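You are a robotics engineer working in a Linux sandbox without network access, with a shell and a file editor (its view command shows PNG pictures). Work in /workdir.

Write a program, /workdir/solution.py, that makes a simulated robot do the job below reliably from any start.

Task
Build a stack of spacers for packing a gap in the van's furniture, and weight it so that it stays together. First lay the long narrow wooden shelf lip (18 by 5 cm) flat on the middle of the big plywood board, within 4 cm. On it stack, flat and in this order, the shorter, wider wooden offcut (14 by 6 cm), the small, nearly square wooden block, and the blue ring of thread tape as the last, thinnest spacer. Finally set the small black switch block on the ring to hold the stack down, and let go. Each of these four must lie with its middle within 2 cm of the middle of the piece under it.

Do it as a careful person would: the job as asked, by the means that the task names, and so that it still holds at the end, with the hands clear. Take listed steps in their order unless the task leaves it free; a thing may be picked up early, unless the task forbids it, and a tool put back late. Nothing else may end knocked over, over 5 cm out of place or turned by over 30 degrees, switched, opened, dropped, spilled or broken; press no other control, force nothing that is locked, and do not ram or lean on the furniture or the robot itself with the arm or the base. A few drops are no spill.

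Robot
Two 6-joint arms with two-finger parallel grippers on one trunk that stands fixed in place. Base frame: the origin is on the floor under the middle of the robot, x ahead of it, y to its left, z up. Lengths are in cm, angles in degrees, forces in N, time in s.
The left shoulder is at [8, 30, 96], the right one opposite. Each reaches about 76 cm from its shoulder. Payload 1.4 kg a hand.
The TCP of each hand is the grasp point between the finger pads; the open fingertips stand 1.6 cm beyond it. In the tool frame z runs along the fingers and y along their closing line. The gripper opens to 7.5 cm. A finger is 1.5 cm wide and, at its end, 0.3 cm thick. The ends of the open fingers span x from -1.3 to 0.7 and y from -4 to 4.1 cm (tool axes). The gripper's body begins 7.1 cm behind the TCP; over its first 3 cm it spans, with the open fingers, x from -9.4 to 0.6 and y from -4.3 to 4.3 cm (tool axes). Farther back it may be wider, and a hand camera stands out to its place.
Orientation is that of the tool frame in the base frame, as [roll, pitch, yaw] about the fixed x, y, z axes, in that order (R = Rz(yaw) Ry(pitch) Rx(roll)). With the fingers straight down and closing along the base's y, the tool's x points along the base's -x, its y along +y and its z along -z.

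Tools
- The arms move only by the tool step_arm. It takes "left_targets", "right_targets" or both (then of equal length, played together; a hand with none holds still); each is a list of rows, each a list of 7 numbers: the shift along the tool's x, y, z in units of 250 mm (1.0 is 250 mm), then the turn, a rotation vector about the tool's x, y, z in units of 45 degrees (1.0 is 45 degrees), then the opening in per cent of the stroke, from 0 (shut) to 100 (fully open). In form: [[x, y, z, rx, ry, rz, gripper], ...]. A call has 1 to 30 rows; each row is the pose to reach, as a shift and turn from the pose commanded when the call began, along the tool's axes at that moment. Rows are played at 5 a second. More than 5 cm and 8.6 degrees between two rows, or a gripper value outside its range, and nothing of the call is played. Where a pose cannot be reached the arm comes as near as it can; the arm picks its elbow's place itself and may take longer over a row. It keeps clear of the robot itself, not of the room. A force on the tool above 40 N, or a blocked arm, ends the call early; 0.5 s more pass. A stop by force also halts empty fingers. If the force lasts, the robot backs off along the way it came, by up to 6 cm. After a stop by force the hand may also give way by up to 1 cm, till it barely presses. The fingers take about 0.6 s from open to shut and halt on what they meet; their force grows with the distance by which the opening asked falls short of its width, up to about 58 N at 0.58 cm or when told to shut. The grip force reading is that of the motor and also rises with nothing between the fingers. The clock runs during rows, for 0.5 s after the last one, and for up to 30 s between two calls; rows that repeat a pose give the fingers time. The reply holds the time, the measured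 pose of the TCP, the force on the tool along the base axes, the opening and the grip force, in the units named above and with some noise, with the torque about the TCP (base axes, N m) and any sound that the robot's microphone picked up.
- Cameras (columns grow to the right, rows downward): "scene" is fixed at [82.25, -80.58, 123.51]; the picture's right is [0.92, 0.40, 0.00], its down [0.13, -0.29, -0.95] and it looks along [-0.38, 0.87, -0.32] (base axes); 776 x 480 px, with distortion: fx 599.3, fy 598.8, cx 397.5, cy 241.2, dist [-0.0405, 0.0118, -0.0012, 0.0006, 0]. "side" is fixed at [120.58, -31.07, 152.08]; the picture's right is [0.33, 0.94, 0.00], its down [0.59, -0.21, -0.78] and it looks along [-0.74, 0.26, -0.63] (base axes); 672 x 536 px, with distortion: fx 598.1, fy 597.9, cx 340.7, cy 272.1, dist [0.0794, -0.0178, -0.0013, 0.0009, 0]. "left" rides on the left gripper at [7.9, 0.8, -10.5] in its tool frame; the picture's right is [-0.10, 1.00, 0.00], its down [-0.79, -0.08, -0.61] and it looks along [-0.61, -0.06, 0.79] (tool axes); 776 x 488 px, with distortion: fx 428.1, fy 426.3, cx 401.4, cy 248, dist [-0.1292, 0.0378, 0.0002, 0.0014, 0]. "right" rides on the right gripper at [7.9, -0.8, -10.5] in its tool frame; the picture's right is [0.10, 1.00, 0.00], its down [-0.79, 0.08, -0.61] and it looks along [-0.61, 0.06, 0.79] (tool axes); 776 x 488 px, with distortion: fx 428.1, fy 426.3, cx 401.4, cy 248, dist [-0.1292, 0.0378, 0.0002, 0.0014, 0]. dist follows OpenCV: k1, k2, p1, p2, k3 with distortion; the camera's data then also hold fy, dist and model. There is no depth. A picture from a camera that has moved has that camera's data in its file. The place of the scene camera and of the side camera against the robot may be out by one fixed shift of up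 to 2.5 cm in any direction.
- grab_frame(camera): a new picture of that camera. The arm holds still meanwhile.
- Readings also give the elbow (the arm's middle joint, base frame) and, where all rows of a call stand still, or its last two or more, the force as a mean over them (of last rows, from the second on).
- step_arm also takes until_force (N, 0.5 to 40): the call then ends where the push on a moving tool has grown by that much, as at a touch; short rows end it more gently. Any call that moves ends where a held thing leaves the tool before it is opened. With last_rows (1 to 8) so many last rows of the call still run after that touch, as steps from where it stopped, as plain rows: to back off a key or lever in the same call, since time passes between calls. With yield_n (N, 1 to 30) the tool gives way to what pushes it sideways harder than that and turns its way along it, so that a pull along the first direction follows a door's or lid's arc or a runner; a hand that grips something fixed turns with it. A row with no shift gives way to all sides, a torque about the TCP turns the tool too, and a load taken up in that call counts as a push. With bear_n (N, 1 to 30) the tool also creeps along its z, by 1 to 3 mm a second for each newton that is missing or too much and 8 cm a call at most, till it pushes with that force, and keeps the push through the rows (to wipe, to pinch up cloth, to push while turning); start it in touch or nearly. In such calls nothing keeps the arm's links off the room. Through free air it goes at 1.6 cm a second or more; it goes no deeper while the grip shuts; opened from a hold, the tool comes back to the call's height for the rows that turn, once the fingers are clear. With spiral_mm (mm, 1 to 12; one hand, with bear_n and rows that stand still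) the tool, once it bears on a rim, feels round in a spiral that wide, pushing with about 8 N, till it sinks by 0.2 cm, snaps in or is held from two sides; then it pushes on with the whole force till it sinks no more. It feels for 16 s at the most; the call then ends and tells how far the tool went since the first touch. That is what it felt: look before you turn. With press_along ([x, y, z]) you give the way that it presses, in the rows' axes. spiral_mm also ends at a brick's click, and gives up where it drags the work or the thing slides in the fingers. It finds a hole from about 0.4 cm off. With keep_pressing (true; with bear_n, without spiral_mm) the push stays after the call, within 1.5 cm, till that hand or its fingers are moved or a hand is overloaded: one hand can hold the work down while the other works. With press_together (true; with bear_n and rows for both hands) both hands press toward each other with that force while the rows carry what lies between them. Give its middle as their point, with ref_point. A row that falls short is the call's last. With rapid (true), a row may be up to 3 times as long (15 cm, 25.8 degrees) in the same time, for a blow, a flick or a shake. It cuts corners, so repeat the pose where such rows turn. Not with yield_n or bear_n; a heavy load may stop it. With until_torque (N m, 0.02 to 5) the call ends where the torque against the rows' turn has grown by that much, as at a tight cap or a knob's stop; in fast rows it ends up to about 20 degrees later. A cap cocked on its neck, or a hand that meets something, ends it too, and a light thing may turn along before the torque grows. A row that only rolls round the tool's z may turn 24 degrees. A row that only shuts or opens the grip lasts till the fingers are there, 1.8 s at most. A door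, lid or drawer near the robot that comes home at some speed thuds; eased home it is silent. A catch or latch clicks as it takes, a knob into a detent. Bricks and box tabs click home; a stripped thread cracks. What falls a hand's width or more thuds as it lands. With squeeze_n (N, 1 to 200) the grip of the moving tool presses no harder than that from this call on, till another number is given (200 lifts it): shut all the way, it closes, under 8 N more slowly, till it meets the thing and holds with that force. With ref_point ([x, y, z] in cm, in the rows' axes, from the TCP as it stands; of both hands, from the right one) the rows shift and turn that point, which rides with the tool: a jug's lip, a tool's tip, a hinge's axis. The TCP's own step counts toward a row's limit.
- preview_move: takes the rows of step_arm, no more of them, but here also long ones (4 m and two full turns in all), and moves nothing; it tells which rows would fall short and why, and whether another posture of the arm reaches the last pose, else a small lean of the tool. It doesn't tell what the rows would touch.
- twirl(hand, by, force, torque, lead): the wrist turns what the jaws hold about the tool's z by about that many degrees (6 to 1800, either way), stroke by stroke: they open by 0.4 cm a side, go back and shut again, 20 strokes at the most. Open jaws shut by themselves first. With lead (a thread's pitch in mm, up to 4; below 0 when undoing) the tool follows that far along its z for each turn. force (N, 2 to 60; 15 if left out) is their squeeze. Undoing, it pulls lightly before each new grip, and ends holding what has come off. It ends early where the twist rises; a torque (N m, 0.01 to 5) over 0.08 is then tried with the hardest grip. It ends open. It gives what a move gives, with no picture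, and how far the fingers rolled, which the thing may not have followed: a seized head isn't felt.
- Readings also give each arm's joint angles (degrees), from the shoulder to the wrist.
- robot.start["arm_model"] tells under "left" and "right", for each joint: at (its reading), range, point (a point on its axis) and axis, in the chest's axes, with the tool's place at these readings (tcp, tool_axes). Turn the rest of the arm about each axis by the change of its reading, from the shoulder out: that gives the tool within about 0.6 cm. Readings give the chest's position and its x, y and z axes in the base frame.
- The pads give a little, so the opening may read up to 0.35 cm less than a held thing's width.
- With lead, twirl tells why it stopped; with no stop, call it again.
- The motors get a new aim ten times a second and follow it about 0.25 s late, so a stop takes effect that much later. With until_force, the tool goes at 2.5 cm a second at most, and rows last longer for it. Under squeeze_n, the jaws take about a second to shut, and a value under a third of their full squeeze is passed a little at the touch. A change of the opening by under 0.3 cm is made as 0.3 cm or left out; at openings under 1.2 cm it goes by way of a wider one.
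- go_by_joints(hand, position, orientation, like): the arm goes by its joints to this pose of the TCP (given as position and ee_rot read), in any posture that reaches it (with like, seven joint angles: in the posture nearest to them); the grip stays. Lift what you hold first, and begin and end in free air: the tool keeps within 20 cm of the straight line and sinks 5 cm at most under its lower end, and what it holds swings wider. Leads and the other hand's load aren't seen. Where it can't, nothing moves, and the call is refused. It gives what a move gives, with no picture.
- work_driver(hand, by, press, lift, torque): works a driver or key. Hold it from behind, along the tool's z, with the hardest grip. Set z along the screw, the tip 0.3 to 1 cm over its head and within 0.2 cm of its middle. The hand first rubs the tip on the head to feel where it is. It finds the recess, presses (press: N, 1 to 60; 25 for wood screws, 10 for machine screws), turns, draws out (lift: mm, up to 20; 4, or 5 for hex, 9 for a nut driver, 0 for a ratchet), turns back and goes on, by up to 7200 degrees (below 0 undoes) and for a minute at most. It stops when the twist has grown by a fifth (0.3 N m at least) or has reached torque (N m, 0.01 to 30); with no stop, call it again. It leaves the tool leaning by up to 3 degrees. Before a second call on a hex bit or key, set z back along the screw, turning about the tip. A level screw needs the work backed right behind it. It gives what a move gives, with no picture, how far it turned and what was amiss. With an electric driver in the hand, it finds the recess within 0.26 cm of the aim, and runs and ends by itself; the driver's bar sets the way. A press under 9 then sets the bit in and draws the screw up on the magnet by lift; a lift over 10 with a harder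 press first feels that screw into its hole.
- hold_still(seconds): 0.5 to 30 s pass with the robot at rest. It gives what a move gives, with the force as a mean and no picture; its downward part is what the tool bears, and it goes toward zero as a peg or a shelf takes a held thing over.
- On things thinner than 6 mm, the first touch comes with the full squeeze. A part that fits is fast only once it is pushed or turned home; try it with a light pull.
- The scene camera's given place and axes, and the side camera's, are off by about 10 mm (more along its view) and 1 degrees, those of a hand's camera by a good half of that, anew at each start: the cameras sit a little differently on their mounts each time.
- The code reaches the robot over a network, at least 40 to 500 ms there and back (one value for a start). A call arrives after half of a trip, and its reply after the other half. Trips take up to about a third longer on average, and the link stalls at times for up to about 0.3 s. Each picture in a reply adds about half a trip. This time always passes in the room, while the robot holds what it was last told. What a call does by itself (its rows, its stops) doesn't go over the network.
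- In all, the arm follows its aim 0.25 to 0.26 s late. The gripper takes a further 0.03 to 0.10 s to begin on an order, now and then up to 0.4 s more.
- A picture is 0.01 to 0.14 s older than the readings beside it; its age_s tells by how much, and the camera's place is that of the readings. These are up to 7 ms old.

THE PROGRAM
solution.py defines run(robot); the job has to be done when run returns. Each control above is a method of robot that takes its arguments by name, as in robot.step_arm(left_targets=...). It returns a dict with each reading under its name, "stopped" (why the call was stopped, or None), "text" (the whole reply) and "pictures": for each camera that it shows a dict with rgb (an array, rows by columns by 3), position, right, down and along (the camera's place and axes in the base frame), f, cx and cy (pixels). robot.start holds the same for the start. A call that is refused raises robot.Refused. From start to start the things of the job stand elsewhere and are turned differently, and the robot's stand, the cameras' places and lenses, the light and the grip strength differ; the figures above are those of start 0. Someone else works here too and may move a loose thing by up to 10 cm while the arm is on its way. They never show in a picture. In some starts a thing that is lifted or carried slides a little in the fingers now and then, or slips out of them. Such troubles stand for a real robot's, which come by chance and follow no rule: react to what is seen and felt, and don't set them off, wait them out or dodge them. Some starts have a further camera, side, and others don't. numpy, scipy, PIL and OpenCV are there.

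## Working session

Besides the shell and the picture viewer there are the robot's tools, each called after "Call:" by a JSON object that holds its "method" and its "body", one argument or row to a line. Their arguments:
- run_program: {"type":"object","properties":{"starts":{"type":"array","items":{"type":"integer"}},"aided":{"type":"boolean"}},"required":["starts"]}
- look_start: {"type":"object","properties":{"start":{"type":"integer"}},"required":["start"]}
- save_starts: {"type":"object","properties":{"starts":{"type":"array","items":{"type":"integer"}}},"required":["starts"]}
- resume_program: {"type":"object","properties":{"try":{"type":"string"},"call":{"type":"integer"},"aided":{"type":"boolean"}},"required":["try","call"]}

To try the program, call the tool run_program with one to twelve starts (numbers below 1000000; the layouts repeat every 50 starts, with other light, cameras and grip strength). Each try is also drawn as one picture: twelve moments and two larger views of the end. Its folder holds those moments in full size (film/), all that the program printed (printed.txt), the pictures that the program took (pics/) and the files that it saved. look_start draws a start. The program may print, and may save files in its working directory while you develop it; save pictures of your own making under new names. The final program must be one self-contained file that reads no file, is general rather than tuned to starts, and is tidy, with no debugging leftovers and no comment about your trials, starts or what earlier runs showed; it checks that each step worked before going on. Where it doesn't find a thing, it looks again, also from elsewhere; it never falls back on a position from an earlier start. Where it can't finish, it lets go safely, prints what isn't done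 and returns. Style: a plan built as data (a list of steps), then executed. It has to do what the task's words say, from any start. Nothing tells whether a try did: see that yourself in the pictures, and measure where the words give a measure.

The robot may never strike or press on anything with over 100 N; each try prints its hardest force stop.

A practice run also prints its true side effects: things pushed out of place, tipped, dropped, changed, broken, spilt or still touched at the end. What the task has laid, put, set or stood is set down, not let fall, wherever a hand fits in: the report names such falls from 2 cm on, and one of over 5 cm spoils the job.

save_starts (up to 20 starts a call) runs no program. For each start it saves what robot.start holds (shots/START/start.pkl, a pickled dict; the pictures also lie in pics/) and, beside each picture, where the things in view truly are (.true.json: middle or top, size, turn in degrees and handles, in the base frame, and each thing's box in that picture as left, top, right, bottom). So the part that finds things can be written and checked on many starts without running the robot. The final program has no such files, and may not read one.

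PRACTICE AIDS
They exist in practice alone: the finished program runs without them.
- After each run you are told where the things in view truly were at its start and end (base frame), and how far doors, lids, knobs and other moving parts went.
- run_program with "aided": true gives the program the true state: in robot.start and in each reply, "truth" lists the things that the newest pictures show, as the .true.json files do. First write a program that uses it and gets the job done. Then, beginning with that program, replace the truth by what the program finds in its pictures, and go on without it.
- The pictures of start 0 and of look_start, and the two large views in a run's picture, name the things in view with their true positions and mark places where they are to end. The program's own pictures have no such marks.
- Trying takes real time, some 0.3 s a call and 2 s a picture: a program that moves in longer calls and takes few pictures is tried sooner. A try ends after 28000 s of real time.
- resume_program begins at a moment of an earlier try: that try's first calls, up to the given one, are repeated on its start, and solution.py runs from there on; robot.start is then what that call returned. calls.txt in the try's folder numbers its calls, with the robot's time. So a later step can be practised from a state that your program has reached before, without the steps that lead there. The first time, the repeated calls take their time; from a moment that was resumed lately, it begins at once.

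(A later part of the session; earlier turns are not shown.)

```bash
cd /workdir && cat src/c_picture.py
```

```text
# ---------------------------------------------------------------- pictures

GAMMA = 2.2


class Picture:
    """One picture of a hand's camera, with the means to find edges in it."""
    DIRECTIONS = 8

    def __init__(self, shot):
        self.rgb = np.asarray(shot["rgb"])[..., :3].astype(np.float32)
        self.size = np.array(self.rgb.shape[1::-1])
        self.focal = np.array([shot["f"], shot.get("fy", shot["f"])])
        self.middle = np.array([shot["cx"], shot["cy"]])
        self.lens = np.array(shot.get("dist", [0] * 5), float)[:4]
        self.given = frame(shot["position"], np.column_stack([shot["right"], shot["down"], shot["along"]]))
        self.soft = cv2.GaussianBlur(self.rgb ** GAMMA, (0, 0), 0.7) ** (1 / GAMMA)
        self.log = np.log(cv2.GaussianBlur(self.rgb, (0, 0), 1.0) + 12)
        warmth = self.log[..., 0] - self.log[..., 2]
        wooden = (warmth > 0.2) & (self.log[..., 1] > np.percentile(self.log[..., 1], 45))
        wooden |= wooden.mean() < 0.02
        self.bench_colour = np.median(self.log[wooden], axis=0)
        self.hidden = np.zeros(self.rgb.shape[:2], np.uint8)
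        slopes = [cv2.Sobel(self.log, -1, dx, 1 - dx) / 8 for dx in (1, 0)]
        self.whiten = self._whitening(slopes, wooden)
        self.maps = self._edge_maps([cv2.transform(slope, self.whiten) for slope in slopes])

    @staticmethod
    def _whitening(slopes, wooden):
        """The colour scaling under which grain and the bench's stripes have unit size."""
        samples = np.vstack([cv2.blur(slope, (3, 3))[wooden][::5] for slope in slopes]).astype(float)
        kept = samples[np.linalg.norm(samples, axis=1) <= np.percentile(np.linalg.norm(samples, axis=1), 90)]
        for _ in range(3):
            values, vectors = np.linalg.eigh(kept.T @ kept / len(kept) + 1e-7 * np.eye(3))
            whiten = (vectors / np.sqrt(values)).T
            kept = samples[np.linalg.norm(samples @ whiten.T, axis=1) < 4]
        return whiten.astype(np.float32)

    def _edge_maps(self, slopes):
        """At half size, per blur and direction: how much more edge there is than round about."""
        strengths = []
        for angle in np.arange(self.DIRECTIONS) * np.pi / self.DIRECTIONS:
            stroke = np.zeros((11, 11), np.float32)
            for step in np.linspace(-5, 5, 41):
                stroke[round(5 + step * np.cos(angle)), round(5 - step * np.sin(angle))] += 1 / 41
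            across = cv2.filter2D(cv2.addWeighted(slopes[0], np.cos(angle), slopes[1], np.sin(angle), 0), -1, stroke)
            strengths.append(np.sqrt(cv2.transform(across * across, np.ones((1, 3), np.float32))))
        maps = []
        for i, strength in enumerate(strengths):
            clear = np.maximum(strength - strengths[i - self.DIRECTIONS // 2], 0) ** 2
            edge = cv2.resize(clear / (clear + 12), None, fx=0.5, fy=0.5, interpolation=cv2.INTER_AREA)
            levels = [cv2.GaussianBlur(cv2.dilate(edge, np.ones((grow, grow))), (0, 0), blur)
                      for grow, blur in ((3, 2.2), (1, 1.3), (1, 0.5))]
            maps.append([level - 0.7 * cv2.blur(level, (21, 21)) for level in levels])
        return np.array(maps).swapaxes(0, 1)

    def project(self, points):
        """Pixels of points that are given in the camera's axes."""
        depth = np.maximum(points[..., 2], 0.5)
        x, y = points[..., 0] / depth, points[..., 1] / depth
        k1, k2, p1, p2 = self.lens
        square = np.minimum(x * x + y * y, 2.5)
        scale = 1 + k1 * square + k2 * square * square
        bent = [x * scale + 2 * p1 * x * y + p2 * (square + 2 * x * x),
                y * scale + p1 * (square + 2 * y * y) + 2 * p2 * x * y]
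        return np.stack(bent, axis=-1) * self.focal + self.middle

    def hide_fingers(self, mount, opening, rim):
        to_camera = inverse(mount)
        self.hidden[:] = 0
        for side in (1, -1):
            outline = np.vstack([FINGER_BACK[::-1], FINGER_FRONT, FINGER_ROOT[:2]])
            outline = np.vstack([finger_points(outline, opening, side), finger_points(FINGER_ROOT[3:], opening, side)])
            pixels = self.project(apply(to_camera, outline))
            pixels = np.insert(pixels, -1, pixels[-2:] + [0, 300], axis=0)
            cv2.fillPoly(self.hidden, [np.rint(pixels).astype(np.int32)], 1)
        rail = self.project(apply(to_camera, [[0.6, y, -6.2] for y in np.linspace(-1, 1, 5) * (opening / 2 + 2.5)]))
        cv2.fillPoly(self.hidden, [np.rint(np.vstack([rail, rail[[-1, 0]] + [0, 300]])).astype(np.int32)], 1)
        self.hidden = cv2.dilate(self.hidden, cv2.getStructuringElement(cv2.MORPH_ELLIPSE, (2 * rim + 1,) * 2))

    def hide(self, points):
        """Leaves out what lies round these points, which are given in the camera's axes."""
        if points[:, 2].min() > 2:
            hull = cv2.convexHull(np.rint(self.project(points)).astype(np.int32))
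            cv2.polylines(cv2.fillConvexPoly(self.hidden, hull, 1), [hull], True, 1, 7)

    def inside(self, pixels, border=3):
        return ((pixels > border) & (pixels < self.size - 1 - border)).all(axis=-1)

    def in_sight(self, pixels):
        x, y = np.moveaxis(np.clip(np.rint(pixels), 0, self.size - 1).astype(int), -1, 0)
        return self.inside(pixels) & (self.hidden[y, x] == 0)

    def match(self, a, b, normals, tones, reach):
        """For strokes from a to b: how far along its normal the nearest fitting edge lies, and how clear it is."""
        steps = np.arange(-reach - 2.5, reach + 2.6, 0.5)
        grid = (a[:, None, None] + (b - a)[:, None, None] * np.linspace(0.06, 0.94, 9)[None, None, :, None]
                + normals[:, None, None] * steps[None, :, None, None]).astype(np.float32)
        profile = cv2.remap(self.soft, grid.reshape(len(a), -1, 2), None, cv2.INTER_LINEAR,
                            borderMode=cv2.BORDER_REPLICATE).reshape(*grid.shape[:3], 3).mean(axis=2)
        level = cv2.blur(profile, (9, 1))[:, 1:-1] + 12
        rise, steps = profile[:, 2:] - profile[:, :-2], steps[1:-1]
        slope = (rise / level) @ self.whiten.T
        strength = np.linalg.norm(slope, axis=2)
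        strength *= np.where(((rise / level) * tones[:, None]).sum(axis=2) >= 0, 1, 0.3)
        peak = (strength >= np.roll(strength, 1, axis=1)) & (strength > np.roll(strength, -1, axis=1))
        clear = peak * strength ** 2 / (strength ** 2 + 12) * (abs(steps) <= reach)
        best = (clear * strength ** 0.25 * np.exp(-(steps / reach) ** 2)).argmax(axis=1).clip(4, len(steps) - 5)
        rows, near = np.arange(len(a)), best[:, None] + np.arange(-4, 5)
        light = (profile / 255) ** GAMMA
        even = (light[:, 2:] - light[:, :-2])[rows[:, None], near] / (level[rows, best][:, None] / 255) ** GAMMA
        bump = ((even @ self.whiten.T) * (even[:, 4:5] @ self.whiten.T)).sum(axis=2)
        bump = np.maximum(bump - 0.5 * bump.max(axis=1, keepdims=True), 0) + 1e-9
        return (bump * steps[near]).sum(axis=1) / bump.sum(axis=1), clear[rows, best]

    def from_above(self, image, camera, xs, ys, z):
        """The image as a map of the level z, and which cells of it are in sight."""
        grid = np.stack(np.meshgrid(xs, ys, [z], indexing="ij"), axis=-1)[:, :, 0]
        points = apply(inverse(camera), grid)
        pixels = self.project(points)
        seen = self.in_sight(pixels) & (points[..., 2] > 3)
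        return cv2.remap(image, pixels.astype(np.float32), None, cv2.INTER_LINEAR), seen
```

```bash
cd /workdir && cat src/d_world.py
```

```text
# ---------------------------------------------------------------- what is where

def spread(cm, degrees):
    return np.r_[np.broadcast_to(cm, 3), np.radians(np.broadcast_to(degrees, 3))]


# An arm's errors: joint offsets, the shoulder's mount, the camera's seat, and a rest that varies with posture.
OFFSETS, MOUNT, SEAT, REST = slice(0, 6), slice(6, 12), slice(12, 18), slice(18, 24)
ARM_SPREAD = np.r_[0.25, 0.3, 0.2, 3.0, 1.5, 2.7, spread([0.2, 0.3, 0.12], [0.2, 0.3, 0.3]),
                   spread([0.45, 0.45, 0.7], [0.3, 0.25, 0.7]), spread(0.1, 0.15)]
USUAL_OFFSETS = np.array([0, 0.3, 0.05, 0, 0, 0])
USUAL_MOUNT = spread([0, 0, -0.2], [0, -1.0, 0])
SAG = np.array([0, 0.12, 0.08, 0.41, 0, 0])
UPRIGHT = np.array([0.0, 26, 93, 61, 90, 0])    # in this posture the wrist's offsets leave the TCP in place

# How little may be known of a thing's pose.
ANYWHERE = spread([6, 6, 0.02], [0.1, 0.1, 20])
LAID = spread([0.25, 0.25, 0.02], [0.1, 0.1, 2])
NUDGED = spread([0.8, 0.8, 0], [0, 0, 7])
TIPPED = spread([0.4, 0.4, 0.35], [8, 8, 4])
ROCKED = spread([0.15, 0.15, 0.05], [3, 3, 0])
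GRIPPED = spread([0.2, 0.12, 0.2], [1.2, 1.5, 1.2])
CREPT = spread([0.04, 0.01, 0.04], [0.1, 0.4, 0.1])
SLID = spread([0.7, 0.03, 0.7], [0.5, 9, 0.5])
DEBUG = False

# The search for edges: per round the blur, the next round's jitter in pixels, and how many guesses it keeps.
SEARCH_ROUNDS = ((0, 4, 200), (0, 3, 150), (0, 2, 100), (1, 1.5, 60), (1, 1, 40), (2, 0.7, 20), (2, 0.4, 8), (2, 0, 1))


@dataclass
class Strokes:
    """Short pieces of the edges that a picture should show, in their owners' axes."""
    owner: np.ndarray
    a: np.ndarray
    b: np.ndarray
    inward: np.ndarray
    tone: np.ndarray

    def only(self, kept):
        return Strokes(*(column[kept] for column in vars(self).values()))


class World:
    """A Kalman filter over the errors of both arms and the poses of the things."""

    def __init__(self, start):
        self.kinematics = {hand: Kinematics(start, hand) for hand in HANDS}
        sizes = {**{hand: len(ARM_SPREAD) for hand in HANDS}, **{name: 6 for name in SHAPES}}
        ends = np.cumsum(list(sizes.values()))
        self.index = {key: np.arange(end - size, end) for (key, size), end in zip(sizes.items(), ends)}
        self.state, self.cov = np.zeros(ends[-1]), np.eye(ends[-1])
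        self.anchor, self.holder, self.bench_edge = {}, {}, MAP_X[0]
        self.joints, self.loads, self.opening, self.given_seat, self.levers = {}, {}, {}, {}, {}
        self.random = np.random.default_rng(0)
        for hand in HANDS:
            self._reset(self.index[hand], ARM_SPREAD)
            self.read(hand, start)
            pose, points, axes = self.kinematics[hand].chain(UPRIGHT)
            self.levers[hand] = np.radians(np.cross(axes, pose[:3, 3] - points))[3:]
            self.given_seat[hand] = inverse(self.kinematics[hand].tool) @ Picture(start["pictures"][hand]).given

    def _reset(self, index, sigma):
        self.state[index], self.cov[index], self.cov[:, index] = 0, 0, 0
        self.cov[index, index] = np.square(sigma)

    def read(self, hand, reply):
        """Takes over an arm's readings; the farther it has moved, the less is known of its rest error."""
        kinematics = self.kinematics[hand]
        coarse = np.array(reply[hand + "_joint angles"])[kinematics.used]
        fine = kinematics.solve(read_pose(reply, hand), coarse, margin=-5)
        joints = coarse if fine is None or abs(fine - coarse).max() > 1 else fine
        if hand in self.joints:
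            moved = max(np.linalg.norm(joints - self.joints[hand]) - 0.06, 0)
            keep, rest = np.exp(-max(moved / 20, np.sqrt(moved / 40))), self.index[hand][REST]
            self.state[rest] *= keep
            self.cov[rest] *= keep
            self.cov[:, rest] *= keep
            self.cov[rest, rest] += (1 - keep ** 2) * ARM_SPREAD[REST] ** 2
        self.joints[hand], self.loads[hand] = joints, kinematics.loads(joints)
        self.opening[hand] = reply[hand + "_opening"]

    def tool(self, hand, state=None, joints=None):
        """Where the tool really is, now or at other joint readings."""
        errors = (self.state if state is None else state)[self.index[hand]]
        loads = self.loads[hand] if joints is None else self.kinematics[hand].loads(joints)
        joints = self.joints[hand] if joints is None else joints
        pose = self.kinematics[hand].forward(joints + USUAL_OFFSETS + errors[OFFSETS] + SAG * loads)
        shoulder = self.kinematics[hand].points[1]
        pose[:3, 3] -= shoulder + errors[OFFSETS][3:] @ self.levers[hand]
        pose = nudge(USUAL_MOUNT + errors[MOUNT]) @ pose @ nudge(errors[REST])
        pose[:3, 3] += shoulder
        return pose

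    def joints_for(self, hand, goal, seed, margin=1.0):
        """The joint readings at which the tool really is at the goal, or None."""
        kinematics, joints = self.kinematics[hand], seed
        for _ in range(3):
            error = inverse(self.tool(hand, joints=joints)) @ kinematics.forward(joints)
            joints = kinematics.solve(goal @ error, joints, margin)
            if joints is None:
                break
        return joints

    def seat(self, hand, state=None):
        """The camera's pose in the tool's axes."""
        return self.given_seat[hand] @ nudge((self.state if state is None else state)[self.index[hand][SEAT]])

    def camera(self, hand):
        return self.tool(hand) @ self.seat(hand)

    def bulk(self, hand, joints=None):
        """Balls round an arm and its hand, each as x, y, z and radius."""
        tool = self.tool(hand, joints=joints)
        _, shoulder, elbow, wrist, *_ = self.kinematics[hand].chain(self.joints[hand] if joints is None else joints)[1]
        balls = np.vstack([[0, 0, -2, 4.5], HAND_BULK]) * [1, SIDE[hand], 1, 1]
        links = dotted([shoulder, elbow, wrist], 5)
        return np.vstack([np.c_[apply(tool, balls[:, :3]), balls[:, 3]], np.c_[links, np.full(len(links), 4.8)]])

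    def bench(self):
        return Prism(rectangle(100, 240) + [self.bench_edge + 50, 0], 0, BENCH_Z, "wood")

    def local(self, name, state=None):
        """A thing's pose in the base frame, or in the axes of the tool that holds it."""
        return self.anchor[name] @ nudge((self.state if state is None else state)[self.index[name]])

    def pose(self, name):
        return self.tool(self.holder[name]) @ self.local(name) if self.holder[name] else self.local(name)

    def put(self, name, pose, sigma, holder=None):
        self.anchor[name] = inverse(self.tool(holder)) @ pose if holder else pose
        self.holder[name] = holder
        self._reset(self.index[name], np.full(6, 1e-5))
        self.loosen(name, sigma)

    def loosen(self, name, sigma):
        """Lets a thing have moved by about sigma: in its own axes, or in the tool's if it is held."""
        way = np.eye(6)
        if self.holder[name]:
            tool = inverse(self.local(name))
            way[:3, :3] = way[3:, 3:] = tool[:3, :3]
            way[:3, 3:] = np.cross(tool[:3, 3], tool[:3, :3].T).T
        way[5] *= SHAPES[name].period > 0
        self.cov[np.ix_(self.index[name], self.index[name])] += way @ np.diag(sigma ** 2) @ way.T

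    def held_by(self, hand):
        return next((name for name, holder in self.holder.items() if holder == hand), None)

    def middle(self, name):
        """The middle of a thing's top, where the next piece is to lie."""
        return apply(self.pose(name), [*centroid(SHAPES[name].body.outline), SHAPES[name].top])

    def uppermost(self, name):
        """The thing on top of the pile that this thing bears; itself if it bears none."""
        for other in self.anchor:
            if other != name and not self.holder[other]:
                x, y, z = apply(inverse(self.pose(name)), self.pose(other)[:3, 3])
                above = self.pose(other)[2, 3] > self.pose(name)[2, 3] + 0.5
                if above and z > 1 and SHAPES[name].body.distance(np.array([x, y, 0.5])) < 0.5:
                    return self.uppermost(other)
        return name

    def forget(self, name):
        self.anchor.pop(name, None)
        self.holder.pop(name, None)

    def save(self):
        return self.state.copy(), self.cov.copy(), dict(self.anchor), dict(self.holder)

    def restore(self, saved):
        self.state, self.cov, self.anchor, self.holder = (part.copy() for part in saved)

    def _in_camera(self, hand, state):
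        """The frame of each thing, and of the fingers, in the camera's axes."""
        frames = {"fingers": inverse(self.seat(hand, state))}
        frames[hand], frames[None] = frames["fingers"], frames["fingers"] @ inverse(self.tool(hand, state))
        for name, holder in self.holder.items():
            if holder not in frames:
                frames[holder] = frames[None] @ self.tool(holder, state)
            frames[name] = frames[holder] @ self.local(name, state)
        return frames

    def _pixels(self, picture, hand, strokes, points, state):
        frames, placed = self._in_camera(hand, state), np.empty_like(points)
        for owner in set(strokes.owner):
            placed[..., strokes.owner == owner, :] = apply(frames[owner], points[..., strokes.owner == owner, :])
        return picture.project(placed)

    def _strokes(self, picture, hand, names):
        frames, rows = self._in_camera(hand, self.state), []
        for name in names:
            if name == "fingers":
                edges = [(*finger_points(line[i:i + 2], self.opening[hand], side), np.array([0, way * side, 0]), "black")
                         for line, way in ((FINGER_BACK, 1), (FINGER_FRONT, -1)) for i in (0, 1) for side in (1, -1)]
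            else:
                edges = [edge for part in SHAPES[name].parts for edge in part.edges(inverse(frames[name])[:3, 3])]
            for a, b, inward, tone in edges:
                length = np.linalg.norm(b - a) * picture.focal[0] / max(apply(frames[name], (a + b) / 2)[2], 8)
                cuts = np.linspace(a, b, max(1, round(length / 20)) + 1)
                rows += [(name, p, q, inward / np.linalg.norm(inward), TONES[tone]) for p, q in zip(cuts, cuts[1:])]
        if not rows:
            return Strokes(*[np.zeros(0)] * 5)
        strokes = Strokes(*(np.array(column) for column in zip(*rows)))
        middles = (strokes.a + strokes.b) / 2
        for owner in names:
            middles[strokes.owner == owner] = apply(frames[owner], middles[strokes.owner == owner])
        kept = (middles[:, 2] > 3) & picture.inside(picture.project(middles), -60)
        rim = np.where(strokes.owner == "fingers", 0.3, -0.02)[:, None]
        for name, part in [(name, part) for name in self.anchor for part in SHAPES[name].parts]:
            back = inverse(frames[name])
            kept &= ~part.hides(apply(back, middles), back[:3, 3], rim)
        back = inverse(frames[None])
        kept &= ~self.bench().hides(apply(back, middles) + 0.2 * UP, back[:3, 3] - 0.2 * UP, 0)
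        return strokes.only(kept)

    def _slopes(self, picture, hand, strokes):
        """The strokes' middles in pixels, and how they move with each part of the state."""
        middles, owners = (strokes.a + strokes.b) / 2, set(strokes.owner) - {"fingers"}
        pixels = self._pixels(picture, hand, strokes, middles, self.state)
        slopes = np.zeros((*pixels.shape, len(self.state)))
        for key in {hand} | owners | {self.holder[name] or hand for name in owners}:
            for i in self.index[key]:
                state = self.state.copy()
                state[i] += 1e-4
                slopes[..., i] = (self._pixels(picture, hand, strokes, middles, state) - pixels) / 1e-4
        return pixels, slopes

    def _search(self, picture, hand, strokes, within):
        """Moves the state to where the edges fit best, within its spread and about so many pixels."""
        pixels, slopes = self._slopes(picture, hand, strokes)
        values, vectors = np.linalg.eigh(self.cov)
        root = vectors * np.sqrt(values.clip(0))
        _, sizes, ways = np.linalg.svd((slopes @ root).reshape(-1, len(root)), full_matrices=False)
        sizes /= np.sqrt(len(pixels))
        if sizes[0] < 0.6:
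            return
        shrink = (within / np.hypot(sizes, within))[sizes > 0.5]
        ways, sizes = root @ ways[sizes > 0.5].T * shrink, sizes[sizes > 0.5] * shrink
        moves = (slopes @ ways).reshape(-1, len(sizes)).T.astype(np.float32) / 2
        a, b = self._pixels(picture, hand, strokes, np.array([strokes.a, strokes.b]), self.state)
        weights = np.minimum(np.linalg.norm(b - a, axis=1) / 20, 1.3).astype(np.float32)
        direction = np.rint(np.arctan2((b - a)[:, 0], (a - b)[:, 1]) / np.pi * Picture.DIRECTIONS).astype(int)
        blind = np.ones(picture.maps.shape[2:], bool)
        blind[2:-2, 2:-2] = False if "fingers" in strokes.owner else picture.hidden[::2, ::2][2:-2, 2:-2] > 0
        maps = np.where(blind, np.float32(0.08), picture.maps)
        guesses = 1.3 * self.random.standard_normal((int(np.clip(6 * np.prod(1 + sizes / 3), 500, 20000)), len(sizes)))
        guesses[0] = 0
        for level, jitter, kept in SEARCH_ROUNDS:
            spots = (guesses.astype(np.float32) @ moves).reshape(len(guesses), -1, 2) + (pixels / 2 + 0.25).astype(np.float32)
            x, y = (spots[..., i].clip(0, blind.shape[1 - i] - 1).astype(np.int32) for i in (0, 1))
            score = maps[level][direction % Picture.DIRECTIONS, y, x] @ weights - 0.12 * (guesses ** 2).sum(axis=1)
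            best = guesses[np.argsort(-score)[:kept]]
            guesses = np.tile(best, (2000 // kept, 1))
            guesses[len(best):] += self.random.standard_normal(guesses[len(best):].shape) * np.minimum(jitter / sizes, 0.5)
        if DEBUG: print('      search', set(strokes.owner), sizes.round(1), best[0].round(1), round(float(score.max()),1), len(pixels))
        self.state += ways @ best[0]

    def _measure(self, picture, hand, strokes, reach):
        """Each stroke's normal, the offset of its edge, that edge's clearness, and the stroke's worth."""
        middles = (strokes.a + strokes.b) / 2
        points = np.array([strokes.a, strokes.b, middles, middles + 0.05 * strokes.inward])
        a, b, middle, inner = self._pixels(picture, hand, strokes, points, self.state)
        length = np.linalg.norm(b - a, axis=1)
        normals = (b - a)[:, ::-1] * [-1, 1] / np.maximum(length, 1e-6)[:, None]
        normals *= np.where(((inner - middle) * normals).sum(axis=1) < 0, -1, 1)[:, None]
        offsets, clear = picture.match(a, b, normals, strokes.tone, reach)
        seen = np.where(strokes.owner == "fingers", picture.inside(middle), picture.in_sight(a) & picture.in_sight(b))
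        return normals, offsets, clear, seen * np.minimum(length / 20, 1)

    def _refine(self, picture, hand, strokes, prior, trust):
        """An iterated filter update, from the present state on."""
        for count, reach in enumerate((5, 4, 3, 2.5, 2, 2)):
            if count % 2 == 0:
                slopes = self._slopes(picture, hand, strokes)[1]
            normals, offsets, clear, worth = self._measure(picture, hand, strokes, reach)
            rows = np.einsum("ij,ijk->ik", normals, slopes)
            wanted, left = offsets + rows @ (self.state - prior), offsets
            for _ in range(3):
                weights = trust * worth * clear / (1 + (left / (0.3 * reach)) ** 2) ** 2
                information = rows.T @ (rows * weights[:, None])
                gain = self.cov @ np.linalg.inv(np.eye(len(prior)) + information @ self.cov)
                self.state = prior + gain @ rows.T @ (weights * wanted)
                left = wanted - rows @ (self.state - prior)
        self.cov = (gain + gain.T) / 2

    def fits(self, picture, hand, names):
        """How well the picture bears out each of these things."""
        strokes = self._strokes(picture, hand, names)
        if not len(strokes.owner):
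            return {name: Fit(0, 0, 0) for name in names}
        _, offsets, clear, worth = self._measure(picture, hand, strokes, 2.5)
        met = worth * np.minimum(clear / 0.6, 1) * np.clip(2 - abs(offsets), 0, 1)
        a, b = self._pixels(picture, hand, strokes, np.array([strokes.a, strokes.b]), self.state)
        whole = np.minimum(np.linalg.norm(b - a, axis=1) / 20, 1)
        return {name: Fit(*(float(part[strokes.owner == name].sum()) for part in (whole, worth, met))) for name in names}

    def observe(self, picture, hand, names, within=1e6, trust=1.0):
        """Fits these things, or the fingers, to a picture. Gives the fit of each."""
        prior, strokes = self.state.copy(), self._strokes(picture, hand, names)
        if len(strokes.owner) > 3:
            self._search(picture, hand, strokes, within)
            strokes = self._strokes(picture, hand, names)
        if len(strokes.owner) > 3:
            self._refine(picture, hand, strokes, prior, trust)
        else:
            self.state = prior
        return self.fits(picture, hand, names)


@dataclass
class Fit:
    """How many strokes of a thing face the camera, how many the picture should show, and how many it does."""
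    whole: float
    due: float
    met: float

    @property
    def share(self):
        return self.met / max(self.due, 1e-6)

    def convinces(self, name):
        wooden = SHAPES[name].body.tone == "wood"
        return self.due > max(0.65 * self.whole, 4) and self.share > (0.9 if wooden else 0.65)
```

```bash
cd /workdir && cat src/e_finding.py
```

```text
# ---------------------------------------------------------------- finding things

CELL = 0.3
MAP_X, MAP_Y = np.arange(27, 84, CELL), np.arange(-57, 57, CELL)


class Map:
    """A picture as a map of one level, with the means to try an outline at every place."""

    def __init__(self, picture, camera, z):
        log, self.seen = picture.from_above(picture.log, camera, MAP_X, MAP_Y, z)
        light, bluer, self.redness = ((log - picture.bench_colour) @ np.float32(TONES[tone])
                                      for tone in ("lit", "blue", "wood"))
        self.kinds = {"wood": (bluer < 0.22) & (light > -2), "blue": bluer > 0.65,
                      "black": (light < -1.3) & (bluer > 0.22) & (bluer < 0.75)}
        self.clear = cv2.erode(self.seen.astype(np.uint8), np.ones((3, 3))).astype(np.float32)
        even = cv2.transform(log, picture.whiten)
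        self.slopes = [cv2.Sobel(even, -1, 1 - dx, dx) / 8 * self.clear[..., None] for dx in (1, 0)]
        self.edges = {}

    def edge(self, heading):
        """How clear an edge runs through each cell along this heading."""
        heading = 5 * round(heading / 5) % 180
        if heading not in self.edges:
            x, y = ahead(heading)[:2]
            stroke = np.zeros((11, 11), np.float32)
            for step in np.linspace(-4, 4, 33):
                stroke[round(5 + step * x), round(5 + step * y)] += 1 / 33
            across = cv2.filter2D(cv2.addWeighted(self.slopes[0], -y, self.slopes[1], x, 0), -1, stroke)
            square = cv2.transform(across * across, np.ones((1, 3), np.float32))
            edge = cv2.GaussianBlur(cv2.dilate(square / (square + 30), np.ones((2, 2))), (0, 0), 0.8)
            self.edges[heading] = np.pad((edge - 0.7 * cv2.blur(edge, (17, 17))) * self.clear, 70)
        return self.edges[heading]

    def outline_score(self, outline):
        total, count = np.zeros(self.seen.shape, np.float32), 0
        for a, b in zip(outline, np.roll(outline, -1, axis=0)):
            pieces = max(np.linalg.norm(b - a) / 2.2, 1e-3)
            edge = self.edge(np.degrees(np.arctan2(*(b - a)[::-1])))
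            for share in (np.arange(np.ceil(pieces)) + 0.5) / np.ceil(pieces):
                x, y = 70 + np.rint((a + share * (b - a)) / CELL).astype(int)
                total += edge[x:x + len(MAP_X), y:y + len(MAP_Y)] * (pieces / np.ceil(pieces))
            count += pieces
        return total / count

    def _mean(self, image, mask):
        mask = mask.astype(np.float32) / mask.sum()
        share = cv2.filter2D(self.clear, -1, mask)
        return np.where(share > 0.4, cv2.filter2D(image * self.clear, -1, mask) / (share + 1e-6), np.nan)

    def colour_score(self, outline, tone):
        """How well the colours inside the outline and round it suit a thing of this tone; 0 if they don't."""
        size = int(np.linalg.norm(outline, axis=1).max() / CELL) + 12
        inside = np.zeros((2 * size + 1,) * 2, np.uint8)
        cv2.fillPoly(inside, [np.rint(outline[:, ::-1] / CELL + size).astype(np.int32)], 1)
        around = cv2.dilate(inside, np.ones((19, 19))) - cv2.dilate(inside, np.ones((9, 9)))
        filled = self._mean(self.kinds[tone], inside)
        if tone == "wood":
            redder = self._mean(self.redness, inside) - self._mean(self.redness, around)
            return np.where(filled > 0.65, (redder / 0.02).clip(0.01, 1), 0)
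        bare = self._mean(self.kinds["wood"], around)
        return np.where((filled > 0.55) & (bare > 0.6), filled + bare - 1, 0)

    def places(self, shape, free):
        """The best places for a thing among the free cells, each as score, x, y and yaw."""
        best, yaws = np.full(self.seen.shape, -1.0), np.zeros(self.seen.shape)
        for yaw in range(0, shape.period or 1, 5):
            outline = shape.body.outline @ flat(0, 0, 0, yaw)[:2, :2].T
            if yaw % 15 == 0:
                colour = self.colour_score(outline, shape.body.tone)
            score = np.where(free & (colour > 0), self.outline_score(outline) + 0.25 * colour, -1)
            best, yaws = np.maximum(best, score), np.where(score > best, yaw, yaws)
        peaks = np.argwhere((best > 0.35) & (best == cv2.dilate(best, np.ones((9, 9)))))
        return sorted(((best[i, j], MAP_X[i], MAP_Y[j], yaws[i, j]) for i, j in peaks), reverse=True)[:4]


def bench_edge(picture, camera):
    """The x at which the bright bench top begins, or None."""
    red, seen = picture.from_above(picture.log[..., 0].copy(), camera, MAP_X, MAP_Y, BENCH_Z)
    rise, seen = red[2:] - red[:-2], seen[2:] & seen[:-2]
    steps = [np.median(row[kept]) if kept.sum() > 80 else 0 for row, kept in zip(rise, seen)]
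    return MAP_X[1 + np.argmax(steps)] if max(steps) > 0.15 else None


def find(world, hand, picture, name, under=None, doubted=()):
    """Looks for a thing that lies on the bench, or on another thing. Gives whether it is there."""
    shape, z = SHAPES[name], world.pose(under)[2, 3] + SHAPES[under].body.high if under else BENCH_Z
    cells = np.stack(np.meshgrid(MAP_X, MAP_Y, [z + 0.9], indexing="ij"), axis=-1)[:, :, 0]
    free = cells[..., 0] > world.bench_edge
    for other in set(world.anchor) - set(doubted):
        points = apply(inverse(world.pose(other)), cells - 1.5 * UP * (other == under))
        distance = SHAPES[other].body.distance(points)
        free &= distance < 1 if other == under else distance > 0.5
    saved, best = world.save(), (0, world.save())
    for score, x, y, yaw in Map(picture, world.camera(hand), z + shape.body.high).places(shape, free):
        world.put(name, flat(x, y, z, yaw), ANYWHERE)
        fit = world.observe(picture, hand, [name], within=3.5)[name]
        if DEBUG: print("   ", name, round(score, 2), round(x, 1), round(y, 1), yaw, fit)
        if fit.convinces(name) and fit.met > best[0]:
            best = fit.met, world.save()
        world.restore(saved)
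    world.restore(best[1])
    return name in world.anchor
```

```bash
cd /workdir && cat src/f_arm.py src/g_room.py src/h_plan.py
```

```text
# ---------------------------------------------------------------- moving an arm

class Trouble(Exception):
    """A step did not go as planned and has to be thought over."""


@contextmanager
def reported():
    """Tells of a trouble, and goes on."""
    try:
        yield
    except Trouble as trouble:
        print("Trouble:", trouble)


class Arm:
    """Moves one arm by its joints, and makes up for their friction."""
    FRICTION = np.array([0.15, 0.6, 0.45, 0.5, 0.22, 0.18])

    def __init__(self, robot, world, hand):
        self.robot, self.world, self.hand = robot, world, hand
        self.kinematics = world.kinematics[hand]
        self.command, self.aim = read_pose(robot.start, hand), world.joints[hand].copy()
        self.lag = {1: self.FRICTION.copy(), -1: -self.FRICTION}
        self.way = np.zeros(6)
        self.grip = 100.0

    @property
    def joints(self):
        return self.world.joints[self.hand]

    def _play(self, aims, **options):
        for first in range(0, len(aims), 30):
            poses = [self.kinematics.forward(aim) for aim in aims[first:first + 30]]
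            steps = [inverse(self.command) @ pose for pose in poses]
            rows = [[*(step[:3, 3] / 25).tolist(), *(np.degrees(turn_vector(step[:3, :3])) / 45).tolist(), self.grip]
                    for step in steps]
            try:
                reply = self.robot.step_arm(**{self.hand + "_targets": rows}, **options)
            except self.robot.Refused as refusal:
                raise Trouble(f"the {self.hand} arm refused to move: {refusal}") from refusal
            for hand in HANDS:
                self.world.read(hand, reply)
            self.command, self.aim = poses[-1], aims[first:first + 30][-1]
            if reply["stopped"]:
                self.command, self.aim = read_pose(reply, self.hand), self.joints.copy()
                raise Trouble(f"the {self.hand} arm was stopped: {reply['stopped']}")
            if "out of reach" in reply["text"]:      # the robot then goes on from the turn that it has got to
                self.command, self.aim = frame(poses[-1][:3, 3], read_pose(reply, self.hand)[:3, :3]), self.joints.copy()

    def follow(self, path, pace=3.0):
        """Goes through these joint readings, by about so many cm a row."""
        aims, aim, at = [], self.aim, self.joints
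        moved = np.zeros(6, bool)
        for joints in self.kinematics.sample([at, *path], pace)[1:]:
            moving = abs(joints - at) > 0.06
            self.way = np.where(moving, np.sign(joints - at), self.way)
            wanted = np.where(moving, joints + np.where(self.way > 0, self.lag[1], self.lag[-1]), aim)
            wanted = wanted.clip(self.kinematics.range[:, 0] + 0.3, self.kinematics.range[:, 1] - 0.3)
            aims += self.kinematics.sample([aim, wanted], 4.5, 8)[1:]
            aim, at, moved = wanted, np.where(moving, joints, at), moved | moving
        if moved.any():
            self._play(aims + aims[-1:])
            for way, lag in self.lag.items():
                seen = (self.aim - self.joints).clip(way * self.FRICTION - 1.5, way * self.FRICTION + 1.5)
                lag += np.where(moved & (self.way == way), 0.25 * (seen - lag), 0)

    def reach(self, goal):
        joints = self.world.joints_for(self.hand, goal, self.joints)
        if joints is None:
            raise Trouble(f"the {self.hand} arm can't reach there")
        return joints

    def glide(self, goal, pace=1.0):
        """Takes the tool along a straight line."""
        start = self.world.tool(self.hand)
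        count = int(apart(start, goal)[0] / 1.5) + 1
        self.follow([self.reach(between(start, goal, (i + 1) / count)) for i in range(count)], pace)

    def settle(self, goal, within=0.1, tries=4):
        """Corrects till the tool is that near to the goal. Gives what is left, in cm."""
        for _ in range(tries):
            if apart(self.world.tool(self.hand), goal)[0] < within:
                break
            self.glide(goal)
        return apart(self.world.tool(self.hand), goal)[0]

    def trim(self, point, by, joints, axes):
        """Shifts a point that rides with the tool along some axes, by a few joints. The rest stay stuck."""
        _, pivots, ways = self.kinematics.chain(self.joints)
        slope = np.radians(np.cross(ways, point - pivots))[joints][:, axes].T
        goal = self.joints.copy()
        goal[joints] += np.linalg.lstsq(slope, np.asarray(by)[axes], rcond=None)[0].clip(-2.5, 2.5)
        self.follow([goal], 0.15)

    def set_jaws(self, opening, squeeze=200):
        self.grip = float(np.clip(100 * opening / FULL_OPENING, 0, 100))
        self._play([self.aim] * 3, squeeze_n=squeeze)
        return self.world.opening[self.hand]


# ---------------------------------------------------------------- room to move

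LEAST_ROOM, TRAVEL_ROOM = 0.15, 1.6
LEAST_BEND = 24      # the elbow's reading, some way short of the stretched arm


class Room:
    """Tells where a hand can be, given the bench and the things that are known."""

    def __init__(self, world, hand, opening=None, without=None):
        self.world, self.hand, self.kinematics = world, hand, world.kinematics[hand]
        self.shoulder = self.kinematics.points[0]
        opening = world.opening[hand] if opening is None else opening
        fingers = np.vstack([finger_points(FINGER_BULK, opening, side) for side in (1, -1)])
        self.balls = np.vstack([np.c_[fingers, np.zeros(len(fingers))], HAND_BULK * [1, SIDE[hand], 1, 1]])
        self.obstacles = [(np.eye(4), world.bench())]
        self.obstacles += [(inverse(world.pose(name)), SHAPES[name].bulk)
                           for name in world.anchor if name != without and world.holder[name] != hand]

    def _distances(self, points):
        return np.min([prism.distance(apply(back, points)) for back, prism in self.obstacles], axis=0)

    def of_hand(self, tool):
        return (self._distances(apply(tool, self.balls[:, :3])) - self.balls[:, 3]).min()

    def tightness(self, tool):
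        """The cost of a pose that leaves the camera or the gripper's body little room."""
        balls = self.balls[-len(HAND_BULK):]
        return max(0, 1.2 - (self._distances(apply(tool, balls[:, :3])) - balls[:, 3]).min())

    def of_thing(self, name, pose):
        rim = SHAPES[name].rim
        return self._distances(apply(pose, np.vstack([rim, rim[::3] * 0.4, rim + SHAPES[name].top * UP]))).min()

    def at(self, tool):
        """The room round the hand and what it holds."""
        load = self.world.held_by(self.hand)
        return min(self.of_hand(tool), self.of_thing(load, tool @ self.world.local(load)) if load else np.inf)

    def of_arms(self, joints):
        """The room between this arm and the other."""
        own, other = self.world.bulk(self.hand, joints), self.world.bulk(OTHER[self.hand])
        return (np.linalg.norm(own[:, None, :3] - other[:, :3], axis=2) - own[:, 3:] - other[:, 3]).min()

    def outward(self, point):
        """The heading from the shoulder to a point."""
        return bearing(np.asarray(point)[:2] - self.shoulder[:2])

    def posture(self, tool, margin=3):
        """The joints for a pose that is within reach with some degrees to spare, or None."""
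        wrist = apply(tool, [0, 0, -16.65])
        if np.linalg.norm(wrist - self.kinematics.points[1]) > 60:
            return None
        seed = UPRIGHT + [-SIDE[self.hand] * self.outward(wrist), 0, 0, -30, 0, 0]
        joints = self.world.joints_for(self.hand, tool, seed, margin)
        return joints if joints is not None and joints[2] >= LEAST_BEND + 2 * margin else None

    def _raised(self, joints, z):
        """The same tool pose at a greater height, drawn in as far as the arm needs."""
        tool = self.world.tool(self.hand, joints=joints)
        if tool[2, 3] >= z:
            return joints
        for inward in (0, 2, 4, 7, 10, 14):
            raised = self.posture(shifted(tool, (z - tool[2, 3]) * UP - inward * ahead(self.outward(tool[:3, 3]))))
            if raised is not None:
                return raised
        return joints

    def is_free(self, path, wanted=TRAVEL_ROOM):
        """Whether the room along a path is as wanted, or near its ends as much as these allow."""
        path = self.kinematics.sample(path, 1.0)
        tools = np.array([self.world.tool(self.hand, joints=joints) for joints in path])
        rooms = np.array([self.at(tool) for tool in tools])
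        if min(self.of_arms(joints) for joints in path[::-3]) < min(self.of_arms(path[0]) - 0.5, 1):
            return False
        allowed = [rooms[end] + 0.25 * np.linalg.norm(tools[:, :3, 3] - tools[end, :3, 3], axis=1) for end in (0, -1)]
        return (rooms > np.minimum(np.minimum(*allowed), wanted) - 0.15).all()

    def route(self, goal, lift=0.0):
        """Joint readings that lead to the goal over whatever is in the way."""
        start = self.world.joints[self.hand]
        heights = sorted(self.world.tool(self.hand, joints=joints)[2, 3] for joints in (start, goal))
        for z in [heights[0] + lift, *(heights[1] + rise for rise in (0, 2, 4, 7, 11, 16))]:
            path = [self._raised(start, z), self._raised(goal, z), goal]
            if z >= heights[0] + lift and self.is_free([start, *path]):
                return path
        raise Trouble(f"the {self.hand} arm has no free way")

    def way_out(self, length=4.5):
        """The pose a short, straight way off that takes the hand most surely clear."""
        tool, best = self.world.tool(self.hand), None
        back = -ahead(bearing(tool[:, 2] - tool[:, 0]))
        for rank, slope in enumerate((None, 60, 90, 20, 0)):
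            way = -tool[:3, 2] if slope is None else back * np.cos(np.radians(slope)) + UP * np.sin(np.radians(slope))
            if self.world.joints_for(self.hand, shifted(tool, length * way), self.world.joints[self.hand]) is not None:
                rooms = [self.at(shifted(tool, share * length * way)) for share in np.linspace(0.15, 1, 7)]
                score = 3 * min(min(rooms), 0.3) + min(rooms[-1], 1.0) - 0.1 * rank
                if best is None or score > best[0]:
                    best = score, shifted(tool, length * way)
        return tool if best is None else best[1]


# ---------------------------------------------------------------- choosing grips and places

TILTS = (28, 34, 39, 43, 46, 49, 52, 55, 58, 61, 65)
SLANTS = (0, 12, -12, 24, -24, 36, -36, 48, -48, 60, -60)     # of the fingers' heading against the arm's
HOVER, APPROACH, EASY_REACH = 2.2, 7.5, 60.5


@dataclass
class Grip:
    hand: str
    tool: np.ndarray     # the tool's pose in the thing's axes
    cost: float


@dataclass
class Spot:
    """Where a piece's middle is to come to lie, and on what; None is the bench."""
    point: np.ndarray
    under: str = None
    cost: float = 0.0
    rise: float = 0.0    # how far over the point the piece meets the leaning ring


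def grip_frame(shape, direction, short, tilt):
    """The tool with its tips just over the thing's underside, so far short of its middle."""
    sine, cosine = np.sin(np.radians(tilt)), np.cos(np.radians(tilt))
    tips = 0.3 if shape.body.high < 2.5 else 0.8
    position = UP * (tips + 0.5 * sine + 1.6 * cosine) - ahead(direction) * (1.6 * sine - 0.5 * cosine - 0.3 + short)
    return tool_frame(position, direction, tilt)


def strain(joints):
    """The cost of an arm that is nearly stretched, or of a wrist that is bent far sideways."""
    return max(0, 46 - joints[2]) / 10 + ((joints[4] - 90) / 45) ** 2


def grips(world, name, pose):
    """The ways to take hold of a thing that lies in this pose, each still to be checked."""
    shape, found = SHAPES[name], []
    for hand in HANDS:
        outward = bearing(pose[:3, 3] - world.kinematics[hand].points[0]) - yaw_of(pose)
        for direction in (0, 90, 180, 270) if shape.period else [outward + slant for slant in SLANTS[:7]]:
            width, length = shape.span(ahead(direction + 90)), shape.span(ahead(direction))
            if width < FULL_OPENING - 0.4 and abs(wrap(direction - outward)) < 100:
                shorts = np.arange(0, length / 2 - 1.2, max(length / 8, 1.0) - 0.01) if shape.body.tone == "wood" else [0]
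                found += [Grip(hand, grip_frame(shape, direction, short, tilt),
                               abs(tilt - 42) / 25 + max(tilt - 56, 0) / 4 + 4 * short / length + 3 * (width > 6.5))
                          for short, tilt in product(shorts, TILTS)]
    return sorted(found, key=lambda grip: grip.cost)


def awkwardness(world, name, pose, under):
    """The cost of a piece that overhangs what is under it, or that crowds the things on the bench."""
    rim, cost = apply(pose, SHAPES[name].rim), 0.0
    if under:
        points = apply(inverse(world.pose(under)), rim) * [1, 1, 0] + 0.5 * UP
        cost += 1.5 * (SHAPES[under].body.distance(points) > 0.6).mean()
    elif rim[:, 0].min() < world.bench_edge + 2:
        return np.inf
    for other in set(world.anchor) - {name, under, "board" if under else None}:
        if not world.holder[other] and world.pose(other)[2, 3] < BENCH_Z + 1:
            points = apply(inverse(world.pose(other)), rim) * [1, 1, 0] + 0.5 * UP
            cost += 0.8 * max(0, 2.5 - SHAPES[other].body.distance(points).min())
    return cost


def best_goal(world, name, hand, tool, spots, limit=np.inf):
    """For a piece that is held with the tool so: the cheapest pose on one of the spots, and its cost."""
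    room, best = Room(world, hand, without=name, opening=FULL_OPENING), (None, limit)
    least_room, margin = (-0.4, 1) if world.holder[name] else (LEAST_ROOM, 4)
    for spot, slant in product(spots, SLANTS):
        if spot.cost + (slant / 75) ** 2 >= best[1]:
            continue
        goal = flat(*spot.point, room.outward(spot.point) + slant - bearing(tool[:, 2] - tool[:, 0]))
        cost = spot.cost + awkwardness(world, name, goal, spot.under)
        if cost >= best[1] or room.of_hand(goal @ tool) < least_room \
                or room.of_thing(name, shifted(goal, (1 + 1.5 * spot.rise) * UP)) < 0.7:
            continue
        joints = room.posture(shifted(goal @ tool, (HOVER + spot.rise) * UP), margin)
        if joints is not None:
            cost += strain(joints) + room.tightness(goal @ tool) + 10 * max(0, 0.1 - room.of_hand(goal @ tool))
            best = (goal, cost) if cost < best[1] else best
    return best


def best_grip(world, name, spots, failed=()):
    """The cheapest grip with which a thing can be both taken and laid on one of the spots, and its cost."""
    pose, best = world.pose(name), (None, np.inf)
    rooms = {hand: Room(world, hand, opening=FULL_OPENING) for hand in HANDS}
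    for grip in grips(world, name, pose):
        if grip.cost >= best[1]:
            break
        room, tool = rooms[grip.hand], pose @ grip.tool
        if min(room.of_hand(tool @ frame([0, 0, -back])) for back in (0, 1.5, 3, 5)) < LEAST_ROOM:
            continue
        joints = room.posture(tool)
        if joints is not None and room.posture(tool @ frame([0, 0, -APPROACH]), margin=5) is not None:
            cost = grip.cost + strain(joints) + room.tightness(tool)
            cost += sum(other.hand == grip.hand and apart(other.tool, grip.tool)[1] < 7 for other in failed)
            goal, more = best_goal(world, name, grip.hand, grip.tool, spots, best[1] - cost)
            if goal is not None:
                best = grip, cost + more
    return best


def in_middle(world, under, slack):
    """The middle of a thing's top; where that is at the end of the arms' reach, a point up to slack nearer."""
    middle = world.middle(under)
    reach = min(np.linalg.norm((middle - arm.points[0])[:2]) for arm in world.kinematics.values())
    nearer = np.clip(reach - EASY_REACH, 0, slack)
    return [Spot(middle - way * ahead(bearing(middle)), under, way - nearer) for way in sorted({nearer, slack})]


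# A nut stands out of the block, all but as wide as the ring's hole, so that even a centred ring hardly balances
# on it. Set a little aside, the ring leans a known way, and the switch block's weight then holds it flat.
RING_ASIDE, RING_LEAN, RING_RISE = np.array([0, 0.6, 0]), 18, 0.7


def ring_aside(world):
    return (world.pose("ring")[:3, 3] - world.middle("block")) * [1, 1, 0]


def rock_ring(world, headroom=RING_RISE):
    """Expects the ring on the nut to lean as far as the room over it allows."""
    aside, lean = ring_aside(world), np.radians(RING_LEAN) * np.clip(headroom / RING_RISE, 0, 1)
    hinge = frame(world.middle("block") + aside / 2, turn(lean * ahead(bearing(aside) + 90)))
    world.put("ring", hinge @ frame(aside / 2), ROCKED)


def on_nut(world, under):
    return [Spot(world.middle(under) + RING_ASIDE, under)]


def against_lean(world, under):
    """On the ring, over that side of the nut which bears it."""
    aside = ring_aside(world)
    back = np.clip(1.25 - np.linalg.norm(aside), 0.1, 0.6) * ahead(bearing(aside))
    return [Spot(world.middle("block") - back + SHAPES[under].top * UP, "block", rise=RING_RISE)]


def spots_on_bench(world, name):
    """Free places along the bench's front, where a piece is easy to take again."""
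    x, y = world.bench_edge + 4 + SHAPES[name].span(ahead(0)) / 2, world.pose(name)[1, 3]
    return [Spot(np.array([x, across, BENCH_Z]), None, abs(across - y) / 30 + abs(across) / 30) for across in range(-32, 33, 4)]


def pulls(world, name):
    """Ways to hook a side of a thing and draw it in: the hook's place, and the thing's poses on the way."""
    shape, pose = SHAPES[name], world.pose(name)
    for direction, travel in product((0, 90, 180, 270), (4, 6, 8)):
        out, along = ahead(direction), ahead(direction + 90)
        depth, length = shape.span(out), shape.span(along)
        for lever in (0, length / 2 - 2, 2 - length / 2) if length > 10 else (0,):
            # Pushed off its middle, a sliding thing turns about a point on the other side.
            pivot = -(length ** 2 + depth ** 2) / 12 / (lever or 1e-3)
            angle = np.degrees(travel / (lever - pivot))
            swings = [frame(pivot * along) @ flat(0, 0, 0, share * angle) @ frame(-pivot * along)
                      for share in np.linspace(0, 1, 5)]
            yield out * depth / 2 + lever * along, out, [pose @ swing for swing in swings]


def hook_path(room, hook, out, poses, tilt):
    """The poses of the shut fingers that come down behind the hook's place and follow it, or None."""
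    heading, (sine, cosine) = room.outward(apply(poses[0], hook)), ahead(tilt)[[1, 0]]
    if (poses[0][:3, :3] @ out) @ ahead(heading) < 0.6:
        return None
    offset = UP * (0.6 + 0.5 * sine + 1.6 * cosine) + ahead(heading) * (1.3 * np.tan(np.radians(tilt + 8)) - 1.6 * sine + 0.5 * cosine)
    path = [tool_frame(apply(pose, hook) + offset, heading, tilt) for pose in poses]
    path = [shifted(path[0], 1.3 * ahead(heading) + height * UP) for height in (3.5, 0)] + path
    return path if all(room.of_hand(tool) > LEAST_ROOM and room.posture(tool) is not None for tool in path) else None


def best_pull(world, name, spots):
    """The hand and the path that best draw a thing to where it can be taken, or None."""
    saved, best = world.save(), (None, np.inf)
    for hand, (hook, out, poses) in product(HANDS, list(pulls(world, name))):
        room = Room(world, hand, opening=0, without=name)
        if any(room.of_thing(name, shifted(pose, UP)) < min(0.9, room.of_thing(name, shifted(poses[0], UP))) for pose in poses):
            continue
        path = next(filter(None, (hook_path(room, hook, out, poses, tilt) for tilt in (36, 42, 46, 50))), None)
        if path and poses[-1][0, 3] > world.bench_edge + 6:
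            world.put(name, poses[-1], LAID)
            cost = min(best_grip(world, name, spots)[1], np.linalg.norm(poses[-1][:3, 3] - room.shoulder))
            cost += apart(path[2], path[-1])[0] / 8
            world.restore(saved)
            best = ((hand, path), cost) if cost < best[1] else best
    return best[0]
```

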